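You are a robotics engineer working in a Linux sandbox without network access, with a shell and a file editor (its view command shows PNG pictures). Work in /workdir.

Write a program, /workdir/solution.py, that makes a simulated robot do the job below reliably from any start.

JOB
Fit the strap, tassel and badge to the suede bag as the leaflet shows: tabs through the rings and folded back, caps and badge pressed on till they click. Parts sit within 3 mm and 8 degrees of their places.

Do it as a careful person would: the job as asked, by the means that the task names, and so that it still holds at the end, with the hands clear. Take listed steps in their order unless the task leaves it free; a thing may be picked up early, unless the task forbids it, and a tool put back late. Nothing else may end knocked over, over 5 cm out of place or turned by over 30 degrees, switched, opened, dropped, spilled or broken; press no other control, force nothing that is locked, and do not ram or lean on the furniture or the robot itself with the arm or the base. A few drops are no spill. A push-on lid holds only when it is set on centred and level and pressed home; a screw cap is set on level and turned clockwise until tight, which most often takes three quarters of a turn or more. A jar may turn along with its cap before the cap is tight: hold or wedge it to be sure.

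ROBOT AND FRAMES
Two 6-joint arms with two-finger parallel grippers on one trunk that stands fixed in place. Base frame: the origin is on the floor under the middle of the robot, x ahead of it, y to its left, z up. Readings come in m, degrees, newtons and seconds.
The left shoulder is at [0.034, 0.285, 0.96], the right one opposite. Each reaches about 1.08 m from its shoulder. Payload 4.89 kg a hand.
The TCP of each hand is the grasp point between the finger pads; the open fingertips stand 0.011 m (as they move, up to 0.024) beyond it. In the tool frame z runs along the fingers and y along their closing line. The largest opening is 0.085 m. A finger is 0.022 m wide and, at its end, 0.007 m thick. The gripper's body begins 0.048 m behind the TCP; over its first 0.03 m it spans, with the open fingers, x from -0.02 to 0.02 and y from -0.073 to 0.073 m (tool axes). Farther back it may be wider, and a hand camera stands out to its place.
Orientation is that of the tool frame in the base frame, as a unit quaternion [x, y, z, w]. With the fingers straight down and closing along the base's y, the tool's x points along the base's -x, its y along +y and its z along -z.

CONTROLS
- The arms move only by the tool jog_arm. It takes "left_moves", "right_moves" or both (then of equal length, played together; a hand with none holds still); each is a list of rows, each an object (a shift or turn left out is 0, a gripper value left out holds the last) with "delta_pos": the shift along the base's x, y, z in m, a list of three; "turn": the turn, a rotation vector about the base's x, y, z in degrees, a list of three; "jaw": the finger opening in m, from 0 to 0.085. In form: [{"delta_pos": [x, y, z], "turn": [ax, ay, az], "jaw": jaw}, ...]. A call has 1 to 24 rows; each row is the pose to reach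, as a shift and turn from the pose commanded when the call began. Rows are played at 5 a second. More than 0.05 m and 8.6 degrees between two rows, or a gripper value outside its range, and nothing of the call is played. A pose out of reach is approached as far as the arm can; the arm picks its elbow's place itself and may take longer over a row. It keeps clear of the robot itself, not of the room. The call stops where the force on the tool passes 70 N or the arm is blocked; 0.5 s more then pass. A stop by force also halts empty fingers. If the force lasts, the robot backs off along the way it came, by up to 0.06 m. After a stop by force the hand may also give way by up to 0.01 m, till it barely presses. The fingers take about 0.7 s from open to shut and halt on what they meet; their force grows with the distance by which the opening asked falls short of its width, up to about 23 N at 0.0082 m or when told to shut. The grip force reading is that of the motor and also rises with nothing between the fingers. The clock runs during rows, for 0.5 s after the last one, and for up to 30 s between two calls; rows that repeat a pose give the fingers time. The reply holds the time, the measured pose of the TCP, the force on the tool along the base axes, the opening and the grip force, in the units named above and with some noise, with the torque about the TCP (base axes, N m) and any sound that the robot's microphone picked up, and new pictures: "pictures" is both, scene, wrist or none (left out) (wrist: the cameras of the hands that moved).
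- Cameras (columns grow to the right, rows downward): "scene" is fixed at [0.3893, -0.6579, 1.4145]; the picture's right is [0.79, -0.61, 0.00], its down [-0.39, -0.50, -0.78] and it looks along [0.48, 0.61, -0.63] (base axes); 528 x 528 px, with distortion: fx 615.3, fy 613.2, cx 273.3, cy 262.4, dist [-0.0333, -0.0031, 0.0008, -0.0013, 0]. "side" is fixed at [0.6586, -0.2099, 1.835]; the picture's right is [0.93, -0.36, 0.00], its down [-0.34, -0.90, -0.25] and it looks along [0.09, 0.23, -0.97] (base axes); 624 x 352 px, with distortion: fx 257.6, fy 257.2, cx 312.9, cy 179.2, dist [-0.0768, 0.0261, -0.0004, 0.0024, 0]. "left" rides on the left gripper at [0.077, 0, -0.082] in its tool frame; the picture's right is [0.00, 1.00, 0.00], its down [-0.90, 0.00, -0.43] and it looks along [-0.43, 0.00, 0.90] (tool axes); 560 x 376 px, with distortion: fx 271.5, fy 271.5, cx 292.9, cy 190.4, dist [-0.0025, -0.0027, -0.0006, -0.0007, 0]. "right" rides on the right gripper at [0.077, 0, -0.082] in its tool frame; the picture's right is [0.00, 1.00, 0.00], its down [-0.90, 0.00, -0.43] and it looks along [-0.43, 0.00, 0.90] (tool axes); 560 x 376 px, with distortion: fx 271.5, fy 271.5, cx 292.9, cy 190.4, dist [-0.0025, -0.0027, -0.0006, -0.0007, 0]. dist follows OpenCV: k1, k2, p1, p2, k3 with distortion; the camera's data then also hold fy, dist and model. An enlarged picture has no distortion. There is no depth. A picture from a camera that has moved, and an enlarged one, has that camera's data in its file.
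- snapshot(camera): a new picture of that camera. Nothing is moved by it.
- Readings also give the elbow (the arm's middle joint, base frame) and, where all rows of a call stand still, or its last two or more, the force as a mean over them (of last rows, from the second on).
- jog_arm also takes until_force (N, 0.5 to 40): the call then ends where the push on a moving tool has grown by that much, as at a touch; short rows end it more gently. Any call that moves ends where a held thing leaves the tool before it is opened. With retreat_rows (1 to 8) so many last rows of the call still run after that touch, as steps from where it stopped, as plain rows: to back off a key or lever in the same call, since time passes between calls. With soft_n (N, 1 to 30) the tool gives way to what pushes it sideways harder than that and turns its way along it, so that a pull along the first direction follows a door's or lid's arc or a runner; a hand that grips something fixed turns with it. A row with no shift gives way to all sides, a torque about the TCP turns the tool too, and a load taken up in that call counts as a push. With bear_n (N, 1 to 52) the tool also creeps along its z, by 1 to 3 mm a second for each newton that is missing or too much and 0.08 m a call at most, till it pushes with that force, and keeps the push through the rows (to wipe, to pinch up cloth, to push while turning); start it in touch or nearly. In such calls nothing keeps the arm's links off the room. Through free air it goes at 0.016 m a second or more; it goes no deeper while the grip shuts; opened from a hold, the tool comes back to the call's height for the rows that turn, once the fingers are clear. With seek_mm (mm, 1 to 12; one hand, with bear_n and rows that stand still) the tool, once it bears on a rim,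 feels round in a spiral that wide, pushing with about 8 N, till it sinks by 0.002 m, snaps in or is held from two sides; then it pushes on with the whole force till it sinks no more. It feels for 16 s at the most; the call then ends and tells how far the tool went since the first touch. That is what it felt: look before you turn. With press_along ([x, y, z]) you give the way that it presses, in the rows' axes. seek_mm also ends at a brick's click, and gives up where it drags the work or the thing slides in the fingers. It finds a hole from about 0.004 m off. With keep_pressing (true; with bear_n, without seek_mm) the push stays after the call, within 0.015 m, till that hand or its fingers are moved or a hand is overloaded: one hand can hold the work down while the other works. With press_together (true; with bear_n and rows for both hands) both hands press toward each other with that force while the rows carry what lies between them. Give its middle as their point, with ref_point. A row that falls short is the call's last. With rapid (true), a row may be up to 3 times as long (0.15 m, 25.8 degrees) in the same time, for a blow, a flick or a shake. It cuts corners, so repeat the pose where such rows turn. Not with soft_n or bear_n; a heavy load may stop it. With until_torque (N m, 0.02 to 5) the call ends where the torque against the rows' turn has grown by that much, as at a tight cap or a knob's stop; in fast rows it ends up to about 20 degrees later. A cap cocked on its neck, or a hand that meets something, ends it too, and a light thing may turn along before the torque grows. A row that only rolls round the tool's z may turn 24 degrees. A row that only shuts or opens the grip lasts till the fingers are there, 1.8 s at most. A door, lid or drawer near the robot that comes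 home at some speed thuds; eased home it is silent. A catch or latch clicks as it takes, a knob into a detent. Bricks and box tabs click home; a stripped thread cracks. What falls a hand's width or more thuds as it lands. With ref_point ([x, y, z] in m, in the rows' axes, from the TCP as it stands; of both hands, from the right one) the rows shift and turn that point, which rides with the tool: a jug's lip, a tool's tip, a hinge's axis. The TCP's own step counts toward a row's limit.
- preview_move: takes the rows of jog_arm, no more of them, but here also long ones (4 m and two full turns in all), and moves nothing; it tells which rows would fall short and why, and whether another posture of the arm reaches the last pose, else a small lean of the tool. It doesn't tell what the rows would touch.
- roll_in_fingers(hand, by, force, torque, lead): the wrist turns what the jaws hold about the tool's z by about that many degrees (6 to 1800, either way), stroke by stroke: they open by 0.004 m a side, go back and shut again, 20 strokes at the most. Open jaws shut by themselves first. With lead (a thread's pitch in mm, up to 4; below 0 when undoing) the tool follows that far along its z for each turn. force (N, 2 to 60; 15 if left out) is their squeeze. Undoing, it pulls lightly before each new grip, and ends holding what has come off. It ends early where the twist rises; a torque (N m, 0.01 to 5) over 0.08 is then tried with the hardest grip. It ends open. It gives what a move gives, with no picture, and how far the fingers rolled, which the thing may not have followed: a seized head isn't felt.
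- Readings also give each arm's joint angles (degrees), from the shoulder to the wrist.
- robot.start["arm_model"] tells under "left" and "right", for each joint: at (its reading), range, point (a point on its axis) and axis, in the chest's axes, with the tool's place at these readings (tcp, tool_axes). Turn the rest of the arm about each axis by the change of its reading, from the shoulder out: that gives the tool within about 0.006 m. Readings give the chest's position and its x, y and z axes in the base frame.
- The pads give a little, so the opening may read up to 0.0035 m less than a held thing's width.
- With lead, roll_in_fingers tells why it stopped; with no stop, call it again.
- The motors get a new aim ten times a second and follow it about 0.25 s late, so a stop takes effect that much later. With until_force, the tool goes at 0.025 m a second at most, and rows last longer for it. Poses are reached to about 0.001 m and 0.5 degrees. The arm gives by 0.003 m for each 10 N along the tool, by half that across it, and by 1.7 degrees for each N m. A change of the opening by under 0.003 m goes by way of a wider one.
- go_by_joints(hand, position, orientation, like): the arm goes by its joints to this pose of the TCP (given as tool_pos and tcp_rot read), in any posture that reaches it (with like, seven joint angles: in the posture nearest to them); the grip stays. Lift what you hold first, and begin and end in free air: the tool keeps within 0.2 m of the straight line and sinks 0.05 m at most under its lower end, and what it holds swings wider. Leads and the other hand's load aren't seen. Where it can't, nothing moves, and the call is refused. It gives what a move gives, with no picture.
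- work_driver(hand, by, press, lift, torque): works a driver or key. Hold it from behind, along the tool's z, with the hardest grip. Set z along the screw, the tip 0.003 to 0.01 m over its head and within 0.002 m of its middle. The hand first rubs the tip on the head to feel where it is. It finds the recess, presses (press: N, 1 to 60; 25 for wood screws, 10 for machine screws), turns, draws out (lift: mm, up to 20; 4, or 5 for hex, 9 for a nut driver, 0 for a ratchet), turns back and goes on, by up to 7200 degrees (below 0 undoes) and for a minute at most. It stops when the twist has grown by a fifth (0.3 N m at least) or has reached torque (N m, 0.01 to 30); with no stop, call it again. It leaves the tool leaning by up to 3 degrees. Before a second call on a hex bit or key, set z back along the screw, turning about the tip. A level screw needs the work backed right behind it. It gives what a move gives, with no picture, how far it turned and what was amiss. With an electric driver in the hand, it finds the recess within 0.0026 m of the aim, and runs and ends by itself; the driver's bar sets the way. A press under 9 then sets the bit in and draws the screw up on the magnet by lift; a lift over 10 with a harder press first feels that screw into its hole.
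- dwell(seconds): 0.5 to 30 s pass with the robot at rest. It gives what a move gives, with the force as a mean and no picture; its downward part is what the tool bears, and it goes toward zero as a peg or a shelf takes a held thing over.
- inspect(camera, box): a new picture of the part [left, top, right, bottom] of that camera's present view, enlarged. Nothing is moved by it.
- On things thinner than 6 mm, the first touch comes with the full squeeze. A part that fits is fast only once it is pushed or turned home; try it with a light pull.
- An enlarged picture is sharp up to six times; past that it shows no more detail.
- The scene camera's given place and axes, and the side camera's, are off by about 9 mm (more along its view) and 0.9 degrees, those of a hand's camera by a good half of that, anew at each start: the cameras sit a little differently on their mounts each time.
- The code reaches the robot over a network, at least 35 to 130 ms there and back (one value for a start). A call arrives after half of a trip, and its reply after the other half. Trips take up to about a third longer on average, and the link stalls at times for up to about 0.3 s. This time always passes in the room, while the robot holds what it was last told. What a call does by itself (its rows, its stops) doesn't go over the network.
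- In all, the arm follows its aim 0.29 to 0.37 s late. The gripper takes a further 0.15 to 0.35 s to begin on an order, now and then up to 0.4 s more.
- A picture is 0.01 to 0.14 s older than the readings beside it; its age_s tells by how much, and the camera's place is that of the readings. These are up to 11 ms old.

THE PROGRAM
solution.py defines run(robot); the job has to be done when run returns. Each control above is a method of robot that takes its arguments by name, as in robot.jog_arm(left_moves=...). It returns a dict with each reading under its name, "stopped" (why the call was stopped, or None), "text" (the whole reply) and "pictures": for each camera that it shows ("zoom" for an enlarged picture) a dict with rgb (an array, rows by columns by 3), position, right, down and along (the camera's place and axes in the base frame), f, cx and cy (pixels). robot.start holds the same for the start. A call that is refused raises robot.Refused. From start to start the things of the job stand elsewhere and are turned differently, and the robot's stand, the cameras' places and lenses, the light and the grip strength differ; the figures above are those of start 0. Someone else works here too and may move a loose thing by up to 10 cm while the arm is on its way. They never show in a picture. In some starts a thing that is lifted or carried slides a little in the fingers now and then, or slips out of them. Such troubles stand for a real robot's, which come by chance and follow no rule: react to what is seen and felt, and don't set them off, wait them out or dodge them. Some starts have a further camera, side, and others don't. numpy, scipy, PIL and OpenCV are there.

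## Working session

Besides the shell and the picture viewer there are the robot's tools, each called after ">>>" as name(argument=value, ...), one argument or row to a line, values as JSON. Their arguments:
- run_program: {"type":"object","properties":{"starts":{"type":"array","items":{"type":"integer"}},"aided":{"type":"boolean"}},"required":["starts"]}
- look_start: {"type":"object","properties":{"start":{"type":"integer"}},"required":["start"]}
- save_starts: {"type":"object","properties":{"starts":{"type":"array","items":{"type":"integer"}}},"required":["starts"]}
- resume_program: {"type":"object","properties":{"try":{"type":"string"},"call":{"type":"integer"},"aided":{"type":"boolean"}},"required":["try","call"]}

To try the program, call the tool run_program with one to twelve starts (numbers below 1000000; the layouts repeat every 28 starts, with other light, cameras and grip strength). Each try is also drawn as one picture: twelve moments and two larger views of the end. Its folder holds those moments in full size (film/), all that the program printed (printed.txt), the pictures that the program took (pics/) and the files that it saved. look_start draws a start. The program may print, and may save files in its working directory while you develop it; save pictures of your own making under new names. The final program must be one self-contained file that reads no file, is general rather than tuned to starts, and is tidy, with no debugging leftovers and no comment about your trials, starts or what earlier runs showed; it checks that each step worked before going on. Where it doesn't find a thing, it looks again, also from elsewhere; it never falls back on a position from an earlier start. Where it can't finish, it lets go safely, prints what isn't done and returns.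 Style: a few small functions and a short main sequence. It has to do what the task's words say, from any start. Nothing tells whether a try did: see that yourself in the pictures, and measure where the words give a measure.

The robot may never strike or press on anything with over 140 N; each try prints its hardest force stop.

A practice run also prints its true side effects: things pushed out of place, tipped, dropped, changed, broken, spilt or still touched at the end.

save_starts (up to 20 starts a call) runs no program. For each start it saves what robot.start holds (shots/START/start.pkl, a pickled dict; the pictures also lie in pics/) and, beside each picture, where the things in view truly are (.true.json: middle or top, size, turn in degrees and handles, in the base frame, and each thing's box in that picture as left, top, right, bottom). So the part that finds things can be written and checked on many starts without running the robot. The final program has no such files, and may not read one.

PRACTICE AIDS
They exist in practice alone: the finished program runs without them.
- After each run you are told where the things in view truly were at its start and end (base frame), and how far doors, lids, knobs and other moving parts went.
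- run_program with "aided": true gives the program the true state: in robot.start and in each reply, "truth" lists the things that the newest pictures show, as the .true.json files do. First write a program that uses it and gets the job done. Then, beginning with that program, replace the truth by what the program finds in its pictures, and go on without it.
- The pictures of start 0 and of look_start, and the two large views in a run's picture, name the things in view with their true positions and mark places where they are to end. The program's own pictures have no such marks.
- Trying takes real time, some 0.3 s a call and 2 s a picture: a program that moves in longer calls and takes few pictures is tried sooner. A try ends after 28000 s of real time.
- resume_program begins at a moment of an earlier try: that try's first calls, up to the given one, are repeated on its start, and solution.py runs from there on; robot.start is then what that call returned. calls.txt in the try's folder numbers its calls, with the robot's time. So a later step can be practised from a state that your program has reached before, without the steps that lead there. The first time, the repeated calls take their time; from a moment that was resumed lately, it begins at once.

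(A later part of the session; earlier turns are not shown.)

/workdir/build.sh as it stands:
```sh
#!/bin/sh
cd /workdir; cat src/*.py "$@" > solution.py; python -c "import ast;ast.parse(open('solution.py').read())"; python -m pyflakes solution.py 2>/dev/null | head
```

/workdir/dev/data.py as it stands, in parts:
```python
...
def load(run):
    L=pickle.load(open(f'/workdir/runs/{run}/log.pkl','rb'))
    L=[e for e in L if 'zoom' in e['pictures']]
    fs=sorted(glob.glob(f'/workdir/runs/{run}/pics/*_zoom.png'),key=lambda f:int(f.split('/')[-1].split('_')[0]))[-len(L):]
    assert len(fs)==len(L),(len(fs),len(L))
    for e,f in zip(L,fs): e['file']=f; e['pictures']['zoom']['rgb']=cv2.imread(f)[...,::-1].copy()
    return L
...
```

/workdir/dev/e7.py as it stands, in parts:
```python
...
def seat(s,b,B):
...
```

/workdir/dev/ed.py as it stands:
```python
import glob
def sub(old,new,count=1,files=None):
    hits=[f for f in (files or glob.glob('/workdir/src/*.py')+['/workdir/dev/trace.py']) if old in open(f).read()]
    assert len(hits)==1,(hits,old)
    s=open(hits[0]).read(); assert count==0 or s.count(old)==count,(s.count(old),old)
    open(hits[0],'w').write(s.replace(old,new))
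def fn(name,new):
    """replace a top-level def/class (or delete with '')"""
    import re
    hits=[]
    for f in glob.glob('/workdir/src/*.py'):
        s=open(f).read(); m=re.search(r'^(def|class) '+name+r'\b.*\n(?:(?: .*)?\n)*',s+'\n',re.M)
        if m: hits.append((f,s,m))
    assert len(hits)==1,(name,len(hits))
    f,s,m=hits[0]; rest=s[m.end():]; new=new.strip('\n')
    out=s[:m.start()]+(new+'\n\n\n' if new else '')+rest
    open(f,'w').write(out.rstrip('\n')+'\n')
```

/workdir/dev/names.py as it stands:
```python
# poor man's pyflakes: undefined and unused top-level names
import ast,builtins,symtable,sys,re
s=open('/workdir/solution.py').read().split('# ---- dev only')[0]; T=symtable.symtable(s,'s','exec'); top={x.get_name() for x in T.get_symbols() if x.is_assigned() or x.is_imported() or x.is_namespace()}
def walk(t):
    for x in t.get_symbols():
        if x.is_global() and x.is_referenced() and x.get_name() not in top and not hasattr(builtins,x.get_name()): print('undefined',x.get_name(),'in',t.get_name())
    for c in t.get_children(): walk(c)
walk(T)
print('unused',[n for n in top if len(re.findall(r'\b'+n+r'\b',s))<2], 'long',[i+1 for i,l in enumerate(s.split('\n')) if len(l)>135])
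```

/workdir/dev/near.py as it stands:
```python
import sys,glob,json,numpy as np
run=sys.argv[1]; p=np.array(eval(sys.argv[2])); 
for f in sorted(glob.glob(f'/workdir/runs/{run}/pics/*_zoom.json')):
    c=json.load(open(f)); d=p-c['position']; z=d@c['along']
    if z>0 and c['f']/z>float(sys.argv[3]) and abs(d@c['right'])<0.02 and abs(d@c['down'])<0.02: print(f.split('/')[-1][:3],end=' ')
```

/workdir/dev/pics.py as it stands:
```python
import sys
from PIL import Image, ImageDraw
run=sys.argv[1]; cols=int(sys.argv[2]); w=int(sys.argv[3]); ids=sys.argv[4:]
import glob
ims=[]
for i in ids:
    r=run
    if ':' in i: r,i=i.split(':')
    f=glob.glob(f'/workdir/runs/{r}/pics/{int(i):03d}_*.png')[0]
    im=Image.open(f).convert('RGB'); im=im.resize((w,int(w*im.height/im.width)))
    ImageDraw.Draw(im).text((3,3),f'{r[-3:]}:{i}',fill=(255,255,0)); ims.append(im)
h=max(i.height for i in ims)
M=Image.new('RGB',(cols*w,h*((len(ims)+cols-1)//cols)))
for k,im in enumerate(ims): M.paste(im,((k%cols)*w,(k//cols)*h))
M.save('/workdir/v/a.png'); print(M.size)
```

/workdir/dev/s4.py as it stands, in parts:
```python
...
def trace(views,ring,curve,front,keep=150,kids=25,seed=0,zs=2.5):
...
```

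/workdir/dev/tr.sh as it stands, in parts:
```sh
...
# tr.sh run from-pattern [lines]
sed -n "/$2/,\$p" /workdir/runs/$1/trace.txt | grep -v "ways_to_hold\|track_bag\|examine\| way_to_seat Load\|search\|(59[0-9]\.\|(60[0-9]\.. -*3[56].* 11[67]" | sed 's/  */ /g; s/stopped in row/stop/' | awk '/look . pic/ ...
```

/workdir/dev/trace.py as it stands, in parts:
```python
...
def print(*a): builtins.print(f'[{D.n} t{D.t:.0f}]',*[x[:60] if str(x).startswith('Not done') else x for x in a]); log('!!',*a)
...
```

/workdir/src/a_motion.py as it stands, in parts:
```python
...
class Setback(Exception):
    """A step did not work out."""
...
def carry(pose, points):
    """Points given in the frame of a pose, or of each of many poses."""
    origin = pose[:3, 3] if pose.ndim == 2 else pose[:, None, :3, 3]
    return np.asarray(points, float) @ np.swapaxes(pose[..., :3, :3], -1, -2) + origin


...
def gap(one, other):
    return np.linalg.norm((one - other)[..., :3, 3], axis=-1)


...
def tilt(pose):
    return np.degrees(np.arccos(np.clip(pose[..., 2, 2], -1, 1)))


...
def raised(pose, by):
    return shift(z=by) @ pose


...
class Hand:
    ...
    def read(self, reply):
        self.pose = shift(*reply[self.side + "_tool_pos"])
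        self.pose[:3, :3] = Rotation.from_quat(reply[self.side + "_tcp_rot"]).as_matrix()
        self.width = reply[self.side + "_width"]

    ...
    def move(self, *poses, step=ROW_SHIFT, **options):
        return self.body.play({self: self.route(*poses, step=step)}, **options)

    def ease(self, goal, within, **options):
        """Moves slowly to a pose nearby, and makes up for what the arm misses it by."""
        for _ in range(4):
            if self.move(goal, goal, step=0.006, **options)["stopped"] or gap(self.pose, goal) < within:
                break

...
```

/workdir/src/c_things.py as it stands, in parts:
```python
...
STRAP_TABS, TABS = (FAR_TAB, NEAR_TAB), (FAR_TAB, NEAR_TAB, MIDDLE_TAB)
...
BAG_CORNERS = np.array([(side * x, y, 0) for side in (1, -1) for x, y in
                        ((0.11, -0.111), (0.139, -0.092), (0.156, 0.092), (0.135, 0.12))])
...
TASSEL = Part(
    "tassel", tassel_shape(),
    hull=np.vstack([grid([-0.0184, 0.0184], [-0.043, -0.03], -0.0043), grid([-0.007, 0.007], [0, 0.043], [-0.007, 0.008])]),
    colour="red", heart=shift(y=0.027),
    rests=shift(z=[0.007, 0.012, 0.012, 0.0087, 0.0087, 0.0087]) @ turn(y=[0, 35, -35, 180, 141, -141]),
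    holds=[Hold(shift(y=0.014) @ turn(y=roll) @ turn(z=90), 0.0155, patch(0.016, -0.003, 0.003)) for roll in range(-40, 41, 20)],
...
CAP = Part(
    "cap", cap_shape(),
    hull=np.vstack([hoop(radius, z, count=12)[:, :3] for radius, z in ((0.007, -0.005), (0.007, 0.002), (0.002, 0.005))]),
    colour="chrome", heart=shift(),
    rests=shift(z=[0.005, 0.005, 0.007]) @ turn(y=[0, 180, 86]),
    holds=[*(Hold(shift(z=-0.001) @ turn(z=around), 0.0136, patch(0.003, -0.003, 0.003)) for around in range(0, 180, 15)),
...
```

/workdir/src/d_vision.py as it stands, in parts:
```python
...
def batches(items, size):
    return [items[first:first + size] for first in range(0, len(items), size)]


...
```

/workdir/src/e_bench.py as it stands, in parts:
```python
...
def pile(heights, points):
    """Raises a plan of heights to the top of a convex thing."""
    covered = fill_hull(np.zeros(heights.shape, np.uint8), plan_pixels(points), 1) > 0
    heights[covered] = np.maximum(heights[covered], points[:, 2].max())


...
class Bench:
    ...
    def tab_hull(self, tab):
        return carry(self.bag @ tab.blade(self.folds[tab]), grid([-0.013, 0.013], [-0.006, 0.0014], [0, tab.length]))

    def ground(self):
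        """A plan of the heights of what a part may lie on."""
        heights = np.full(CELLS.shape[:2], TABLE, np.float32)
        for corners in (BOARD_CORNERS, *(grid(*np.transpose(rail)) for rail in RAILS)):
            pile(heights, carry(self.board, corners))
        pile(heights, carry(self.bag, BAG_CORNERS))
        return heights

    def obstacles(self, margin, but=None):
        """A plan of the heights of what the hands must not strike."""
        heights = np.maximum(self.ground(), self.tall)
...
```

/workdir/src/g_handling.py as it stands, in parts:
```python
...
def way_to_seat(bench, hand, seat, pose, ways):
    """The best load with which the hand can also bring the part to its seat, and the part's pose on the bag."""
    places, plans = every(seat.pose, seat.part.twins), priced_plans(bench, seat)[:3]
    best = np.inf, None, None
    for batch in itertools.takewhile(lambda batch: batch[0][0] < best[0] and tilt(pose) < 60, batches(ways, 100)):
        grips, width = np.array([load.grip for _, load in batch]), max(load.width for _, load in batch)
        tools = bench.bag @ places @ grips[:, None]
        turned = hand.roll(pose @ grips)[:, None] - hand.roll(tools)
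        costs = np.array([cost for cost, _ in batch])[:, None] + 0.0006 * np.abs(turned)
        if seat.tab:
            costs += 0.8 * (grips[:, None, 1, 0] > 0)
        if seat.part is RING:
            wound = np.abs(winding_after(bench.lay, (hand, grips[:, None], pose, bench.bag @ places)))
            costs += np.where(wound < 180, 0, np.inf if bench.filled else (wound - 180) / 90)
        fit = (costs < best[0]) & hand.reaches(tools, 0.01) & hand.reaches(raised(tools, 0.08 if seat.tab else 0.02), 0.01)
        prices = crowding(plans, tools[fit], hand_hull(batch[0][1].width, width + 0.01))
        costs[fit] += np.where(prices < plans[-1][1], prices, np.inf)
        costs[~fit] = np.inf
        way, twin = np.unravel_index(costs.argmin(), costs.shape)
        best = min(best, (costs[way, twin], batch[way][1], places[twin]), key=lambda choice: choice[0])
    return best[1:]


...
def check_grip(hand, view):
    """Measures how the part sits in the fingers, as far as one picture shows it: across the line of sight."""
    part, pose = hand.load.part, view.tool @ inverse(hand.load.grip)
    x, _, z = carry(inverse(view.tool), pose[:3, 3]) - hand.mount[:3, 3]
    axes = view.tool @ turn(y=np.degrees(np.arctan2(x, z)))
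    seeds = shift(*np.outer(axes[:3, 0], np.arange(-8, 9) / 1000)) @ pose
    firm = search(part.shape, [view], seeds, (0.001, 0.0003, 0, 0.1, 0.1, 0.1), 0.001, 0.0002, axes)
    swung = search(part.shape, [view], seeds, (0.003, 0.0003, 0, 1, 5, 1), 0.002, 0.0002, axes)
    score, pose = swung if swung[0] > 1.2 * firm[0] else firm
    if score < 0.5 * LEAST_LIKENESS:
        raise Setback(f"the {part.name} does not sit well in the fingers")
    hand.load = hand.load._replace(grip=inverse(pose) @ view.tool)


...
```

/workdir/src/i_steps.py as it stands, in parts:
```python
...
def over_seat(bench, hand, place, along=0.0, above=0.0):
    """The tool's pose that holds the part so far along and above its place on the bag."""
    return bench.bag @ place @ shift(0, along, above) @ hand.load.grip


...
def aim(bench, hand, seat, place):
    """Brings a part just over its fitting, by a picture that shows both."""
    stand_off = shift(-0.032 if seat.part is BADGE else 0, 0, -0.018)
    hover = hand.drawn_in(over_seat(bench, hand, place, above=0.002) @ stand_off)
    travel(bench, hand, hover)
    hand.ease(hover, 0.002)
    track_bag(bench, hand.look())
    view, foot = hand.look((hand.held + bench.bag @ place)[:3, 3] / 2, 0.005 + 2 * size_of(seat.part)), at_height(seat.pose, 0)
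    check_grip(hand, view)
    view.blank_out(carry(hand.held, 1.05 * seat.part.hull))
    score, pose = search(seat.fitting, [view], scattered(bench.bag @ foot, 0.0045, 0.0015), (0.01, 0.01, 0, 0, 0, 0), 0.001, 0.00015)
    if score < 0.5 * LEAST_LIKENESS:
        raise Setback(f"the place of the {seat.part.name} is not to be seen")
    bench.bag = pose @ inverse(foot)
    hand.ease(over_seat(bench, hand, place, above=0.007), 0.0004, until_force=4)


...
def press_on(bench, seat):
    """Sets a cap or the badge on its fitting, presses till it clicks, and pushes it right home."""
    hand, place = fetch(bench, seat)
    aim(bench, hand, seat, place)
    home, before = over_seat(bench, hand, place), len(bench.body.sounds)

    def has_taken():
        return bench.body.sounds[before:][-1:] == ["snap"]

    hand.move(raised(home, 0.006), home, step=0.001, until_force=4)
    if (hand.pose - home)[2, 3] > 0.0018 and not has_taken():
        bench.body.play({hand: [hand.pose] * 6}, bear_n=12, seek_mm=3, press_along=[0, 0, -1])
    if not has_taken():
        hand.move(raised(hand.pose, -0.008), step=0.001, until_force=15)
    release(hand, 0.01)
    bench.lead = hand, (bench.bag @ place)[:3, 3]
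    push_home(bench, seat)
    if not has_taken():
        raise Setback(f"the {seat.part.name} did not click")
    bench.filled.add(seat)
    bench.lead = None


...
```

View /workdir/v/a.png

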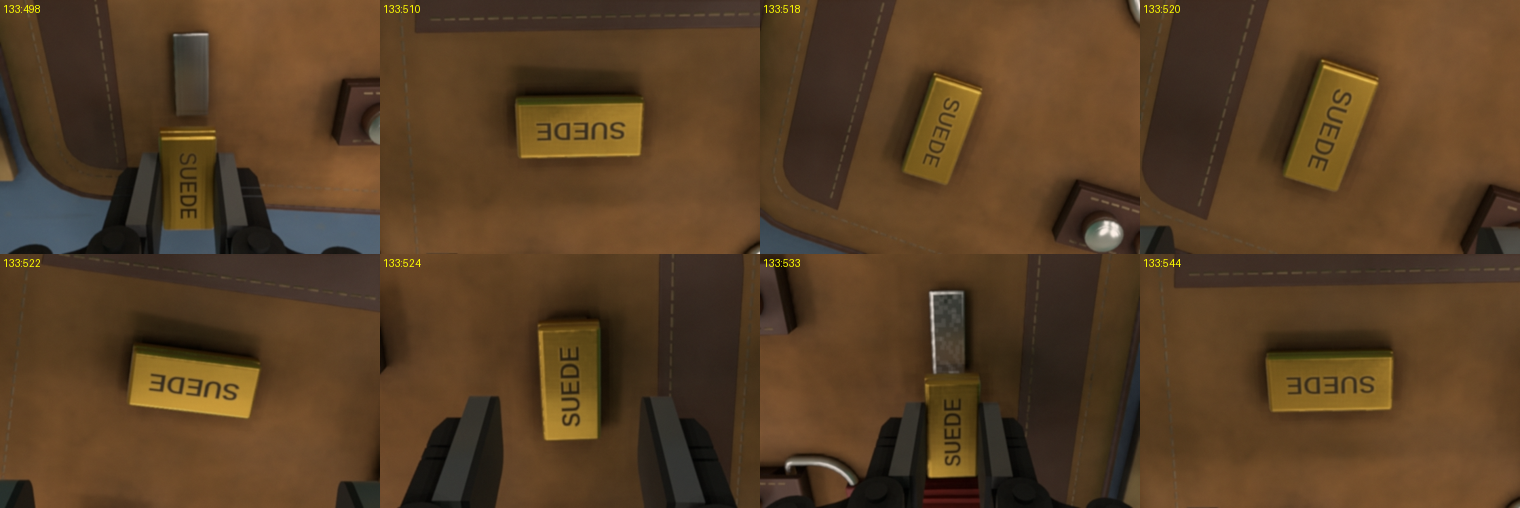

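```bash
cd /workdir; for f in $(grep -l "w 0.0 heard: snap\|w 0.000. heard: snap\|w 0.02.* heard: snap" runs/0{26,27,28,30,31,32,34,36}*/trace.txt); do echo $f; grep "press_on .*tab$\|press_on badge\| \. " $f | grep -B3 "w 0.0 heard: snap\|w 0.000. heard: snap\|w 0.02.* heard: snap" | sed 's/  */ /g; s/stopped in row//; s/([a-z]* hand)//' | cut -c1-100; done
```

```text
runs/026_start66/trace.txt
397 t649 . r (821.6 -135.8 821.6) F [0.7, -0.1, 13.8] w 0.018
423 t684 . r (821.4 -134.2 822.7) F [-0.1, 0.2, -0.5] w 0.0185
433 t698 . r (818.5 -136.4 820.7) F [-1.3, -0.9, 1.7] w 0.018  9 : F
434 t699 . r (818.7 -136.5 820.3) F [0.4, -0.8, 1.7] w 0.0278 heard: snap
runs/027_start44/trace.txt
333 t589 . r (784.1 54.0 829.5) F [0.6, 0.7, 13.2] w 0.0139 heard: snap
350 t615 . r (739.5 -418.6 781.9) F [-0.3, -0.2, 0.3] w 0.0182
360 t631 . r (852.8 -29.0 820.0) F [-4.3, 0.3, 12.8] w 0.0182
368 t647 . r (853.1 -28.9 826.7) F [-2.6, -0.5, 11.7] w 0.0 heard: snap
runs/027_start89/trace.txt
389 t595 . r (727.6 130.7 829.2) F [-1.9, -2.0, 12.9] w 0.0141 heard: snap
404 t617 . r (758.7 -357.0 781.9) F [-0.6, -0.1, 0.6] w 0.0182
414 t633 . r (804.2 41.7 820.2) F [-5.8, -3.3, 12.8] w 0.0182
422 t646 . r (804.4 41.4 826.6) F [-1.2, -0.2, 10.6] w 0.0002 heard: snap
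runs/028_start47/trace.txt
299 t479 . r (770.3 -369.8 764.3) F [-0.5, -0.5, 0.0] w 0.0142
308 t492 . r (624.5 139.8 829.6) F [2.6, -0.4, 0.0] w 0.0142
309 t494 . r (624.8 139.8 828.5) F [1.2, -3.9, 13.2] w 0.0142
310 t496 . r (624.3 139.7 829.3) F [0.2, 0.1, -0.3] w 0.0245 heard: snap
runs/028_start69/trace.txt
429 t722 . r (721.2 -50.3 829.3) F [1.4, -0.1, -0.1] w 0.0135 heard: snap  7 : F
446 t746 . r (780.0 -569.7 782.0) F [-0.8, 0.1, 0.1] w 0.0178
456 t762 . r (796.3 -139.7 820.0) F [-2.8, -1.7, 11.7] w 0.0178
464 t776 . r (796.2 -140.5 826.9) F [-1.4, -0.5, 12.4] w 0.0 heard: snap
runs/031_start116/trace.txt
484 t806 . r (777.5 124.0 834.6) F [0.1, 0.1, 0.4] w 0.0141  8 : F
485 t810 . r (776.2 123.7 828.7) F [1.5, 1.1, 1.0] w 0.0136 the right tool went since the first touc
486 t813 . r (776.2 123.8 828.6) F [-2.2, -2.6, 14.0] w 0.0136
496 t830 . r (769.4 118.8 837.9) F [-4.1, -1.7, 11.4] w 0.0002 heard: snap
runs/031_start52/trace.txt
253 t409 . r (890.8 -86.4 766.0) F [4.6, 0.1, 0.1] w 0.014
262 t422 . r (834.9 86.0 833.6) F [0.1, -0.4, 2.4] w 0.014
263 t424 . r (834.8 85.9 832.0) F [-0.4, -0.7, 12.8] w 0.014
273 t444 . l (840.2 91.0 838.1) F [-1.9, -0.6, 14.2] w 0.0 heard: snap
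runs/031_start54/trace.txt
422 t690 . r (780.1 -370.5 782.0) F [-0.2, 0.0, -0.3] w 0.0181
431 t704 . r (790.1 -43.7 820.6) F [0.5, -0.6, 2.9] w 0.0181
432 t705 . r (790.1 -44.2 820.7) F [0.1, 0.1, 2.1] w 0.0181  3 : F
440 t720 . r (792.1 -42.7 826.4) F [-1.3, -0.7, 13.1] w 0.0 heard: snap
runs/036_start141/trace.txt
426 t686 . r (761.6 41.4 838.5) F [-0.4, 0.5, 1.0] w 0.0  12 : F
445 t712 . r (780.4 -370.0 782.2) F [-0.1, -0.1, -0.2] w 0.018
455 t728 . r (830.9 -52.8 820.1) F [-0.3, 1.8, 11.6] w 0.018
465 t744 . r (831.3 -52.8 826.8) F [-4.7, -1.4, 14.3] w 0.0002 heard: snap
```

```bash
cd /workdir/dev; python - <<'E'
from ed import *
sub('swung if swung[0] > 1.2 * firm[0] else firm','swung if swung[0] > (1.35 if part is CAP else 1.2) * firm[0] else firm')
sub('''    hand.ease(over_seat(bench, hand, place, above=0.007), 0.0004, until_force=4)
''','''    goal = over_seat(bench, hand, place, above=0.007)
    hand.ease(goal, 0.0004, until_force=4)
    if gap(hand.pose, goal) > 0.0022:
        raise Setback(f"the {seat.part.name} cannot be brought over its place")
''')
sub('''        hand.move(raised(hand.pose, -0.008), step=0.001, until_force=15)
''','''        hand.move(raised(hand.pose, -0.008), step=0.001, until_force=15)
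    if not has_taken() and ((hand.pose - home)[2, 3] > 0.003 or gap(hand.pose, home) > 0.006):
        raise Setback(f"the {seat.part.name} does not go onto its fitting")
''')
sub('''        pile(heights, carry(self.bag, BAG_CORNERS))
''','''        pile(heights, carry(self.bag, BAG_CORNERS))
        for tab in TABS:
            if self.folds[tab] == 90:
                pile(heights, self.tab_hull(tab))
''')
E
L=$(python near.py 035_start150 "(0.736,-0.125,0.83)" 1200); echo $L; python - <<'E'
import glob,json,numpy as np
for f in sorted(glob.glob('/workdir/runs/035_start150/pics/*_zoom.json'))[-50:-16]:
    c=json.load(open(f)); print(f.split('/')[-1][:3],round(c['f']),end='; ')
E
```

```text
475 477 483 554
357 1273; 369 341; 370 1132; 380 268; 381 1616; 383 1258; 385 1093; 396 268; 397 1273; 408 339; 409 1120; 420 268; 421 1012; 423 599; 425 592; 426 268; 428 440; 436 319; 447 268; 448 268; 450 268; 451 446; 453 595; 456 599; 458 423; 464 268; 475 361; 477 358; 483 362; 485 268; 486 1634; 488 1242; 489 268; 491 1095; 
```

```bash
cd /workdir/dev; python pics.py 035_start150 4 380 425 428 436 451 453 458 464 475; cat > t150.py <<'E'
import re,glob
for f in sorted(glob.glob('/workdir/runs/03[46]*/trace.txt')):
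    s=open(f).read(); s=s[s.rindex('> thread tassel'):]
    print(f[14:26],*[re.sub(' +',' ',l)[8:100] for l in s.split('\n')[:14] if 'check_grip' in l or ' . ' in l])
E
python t150.py
```

```text
(1520, 508)Traceback (most recent call last):
  File "/workdir/dev/t150.py", line 3, in <module>
    s=open(f).read(); s=s[s.rindex('> thread tassel'):]
                          ~~~~~~~~^^^^^^^^^^^^^^^^^^^
ValueError: substring not found
```

View /workdir/v/a.png

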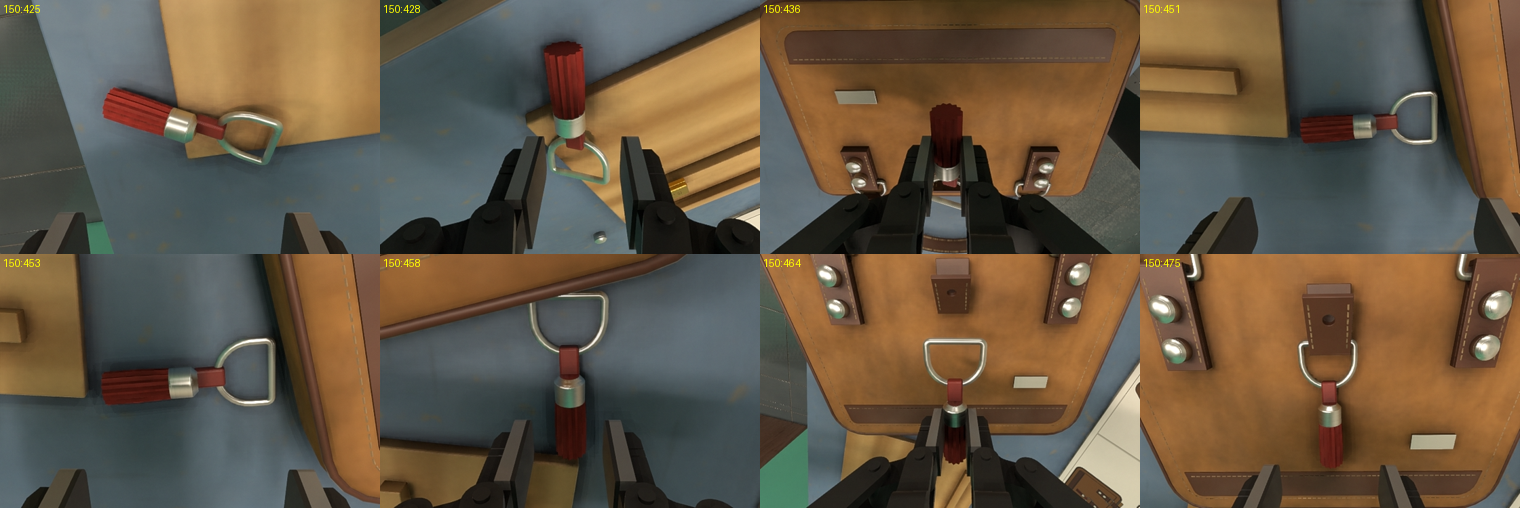

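```bash
cd /workdir/dev; python - <<'E'
from ed import *
sub('''    best = np.inf, None, None
    for batch in itertools.takewhile(lambda batch: batch[0][0] < best[0] and tilt(pose) < 60, batches(ways, 100)):''',
'''    best, face_up = (np.inf, None, None), tilt(pose) < (15 if seat.part is TASSEL else 60)
    for batch in itertools.takewhile(lambda batch: batch[0][0] < best[0] and face_up, batches(ways, 100)):''')
E
cd ..; ./build.sh; (cd dev; python names.py); cp -r src bak/src11
```

```text
unused [] long []
```

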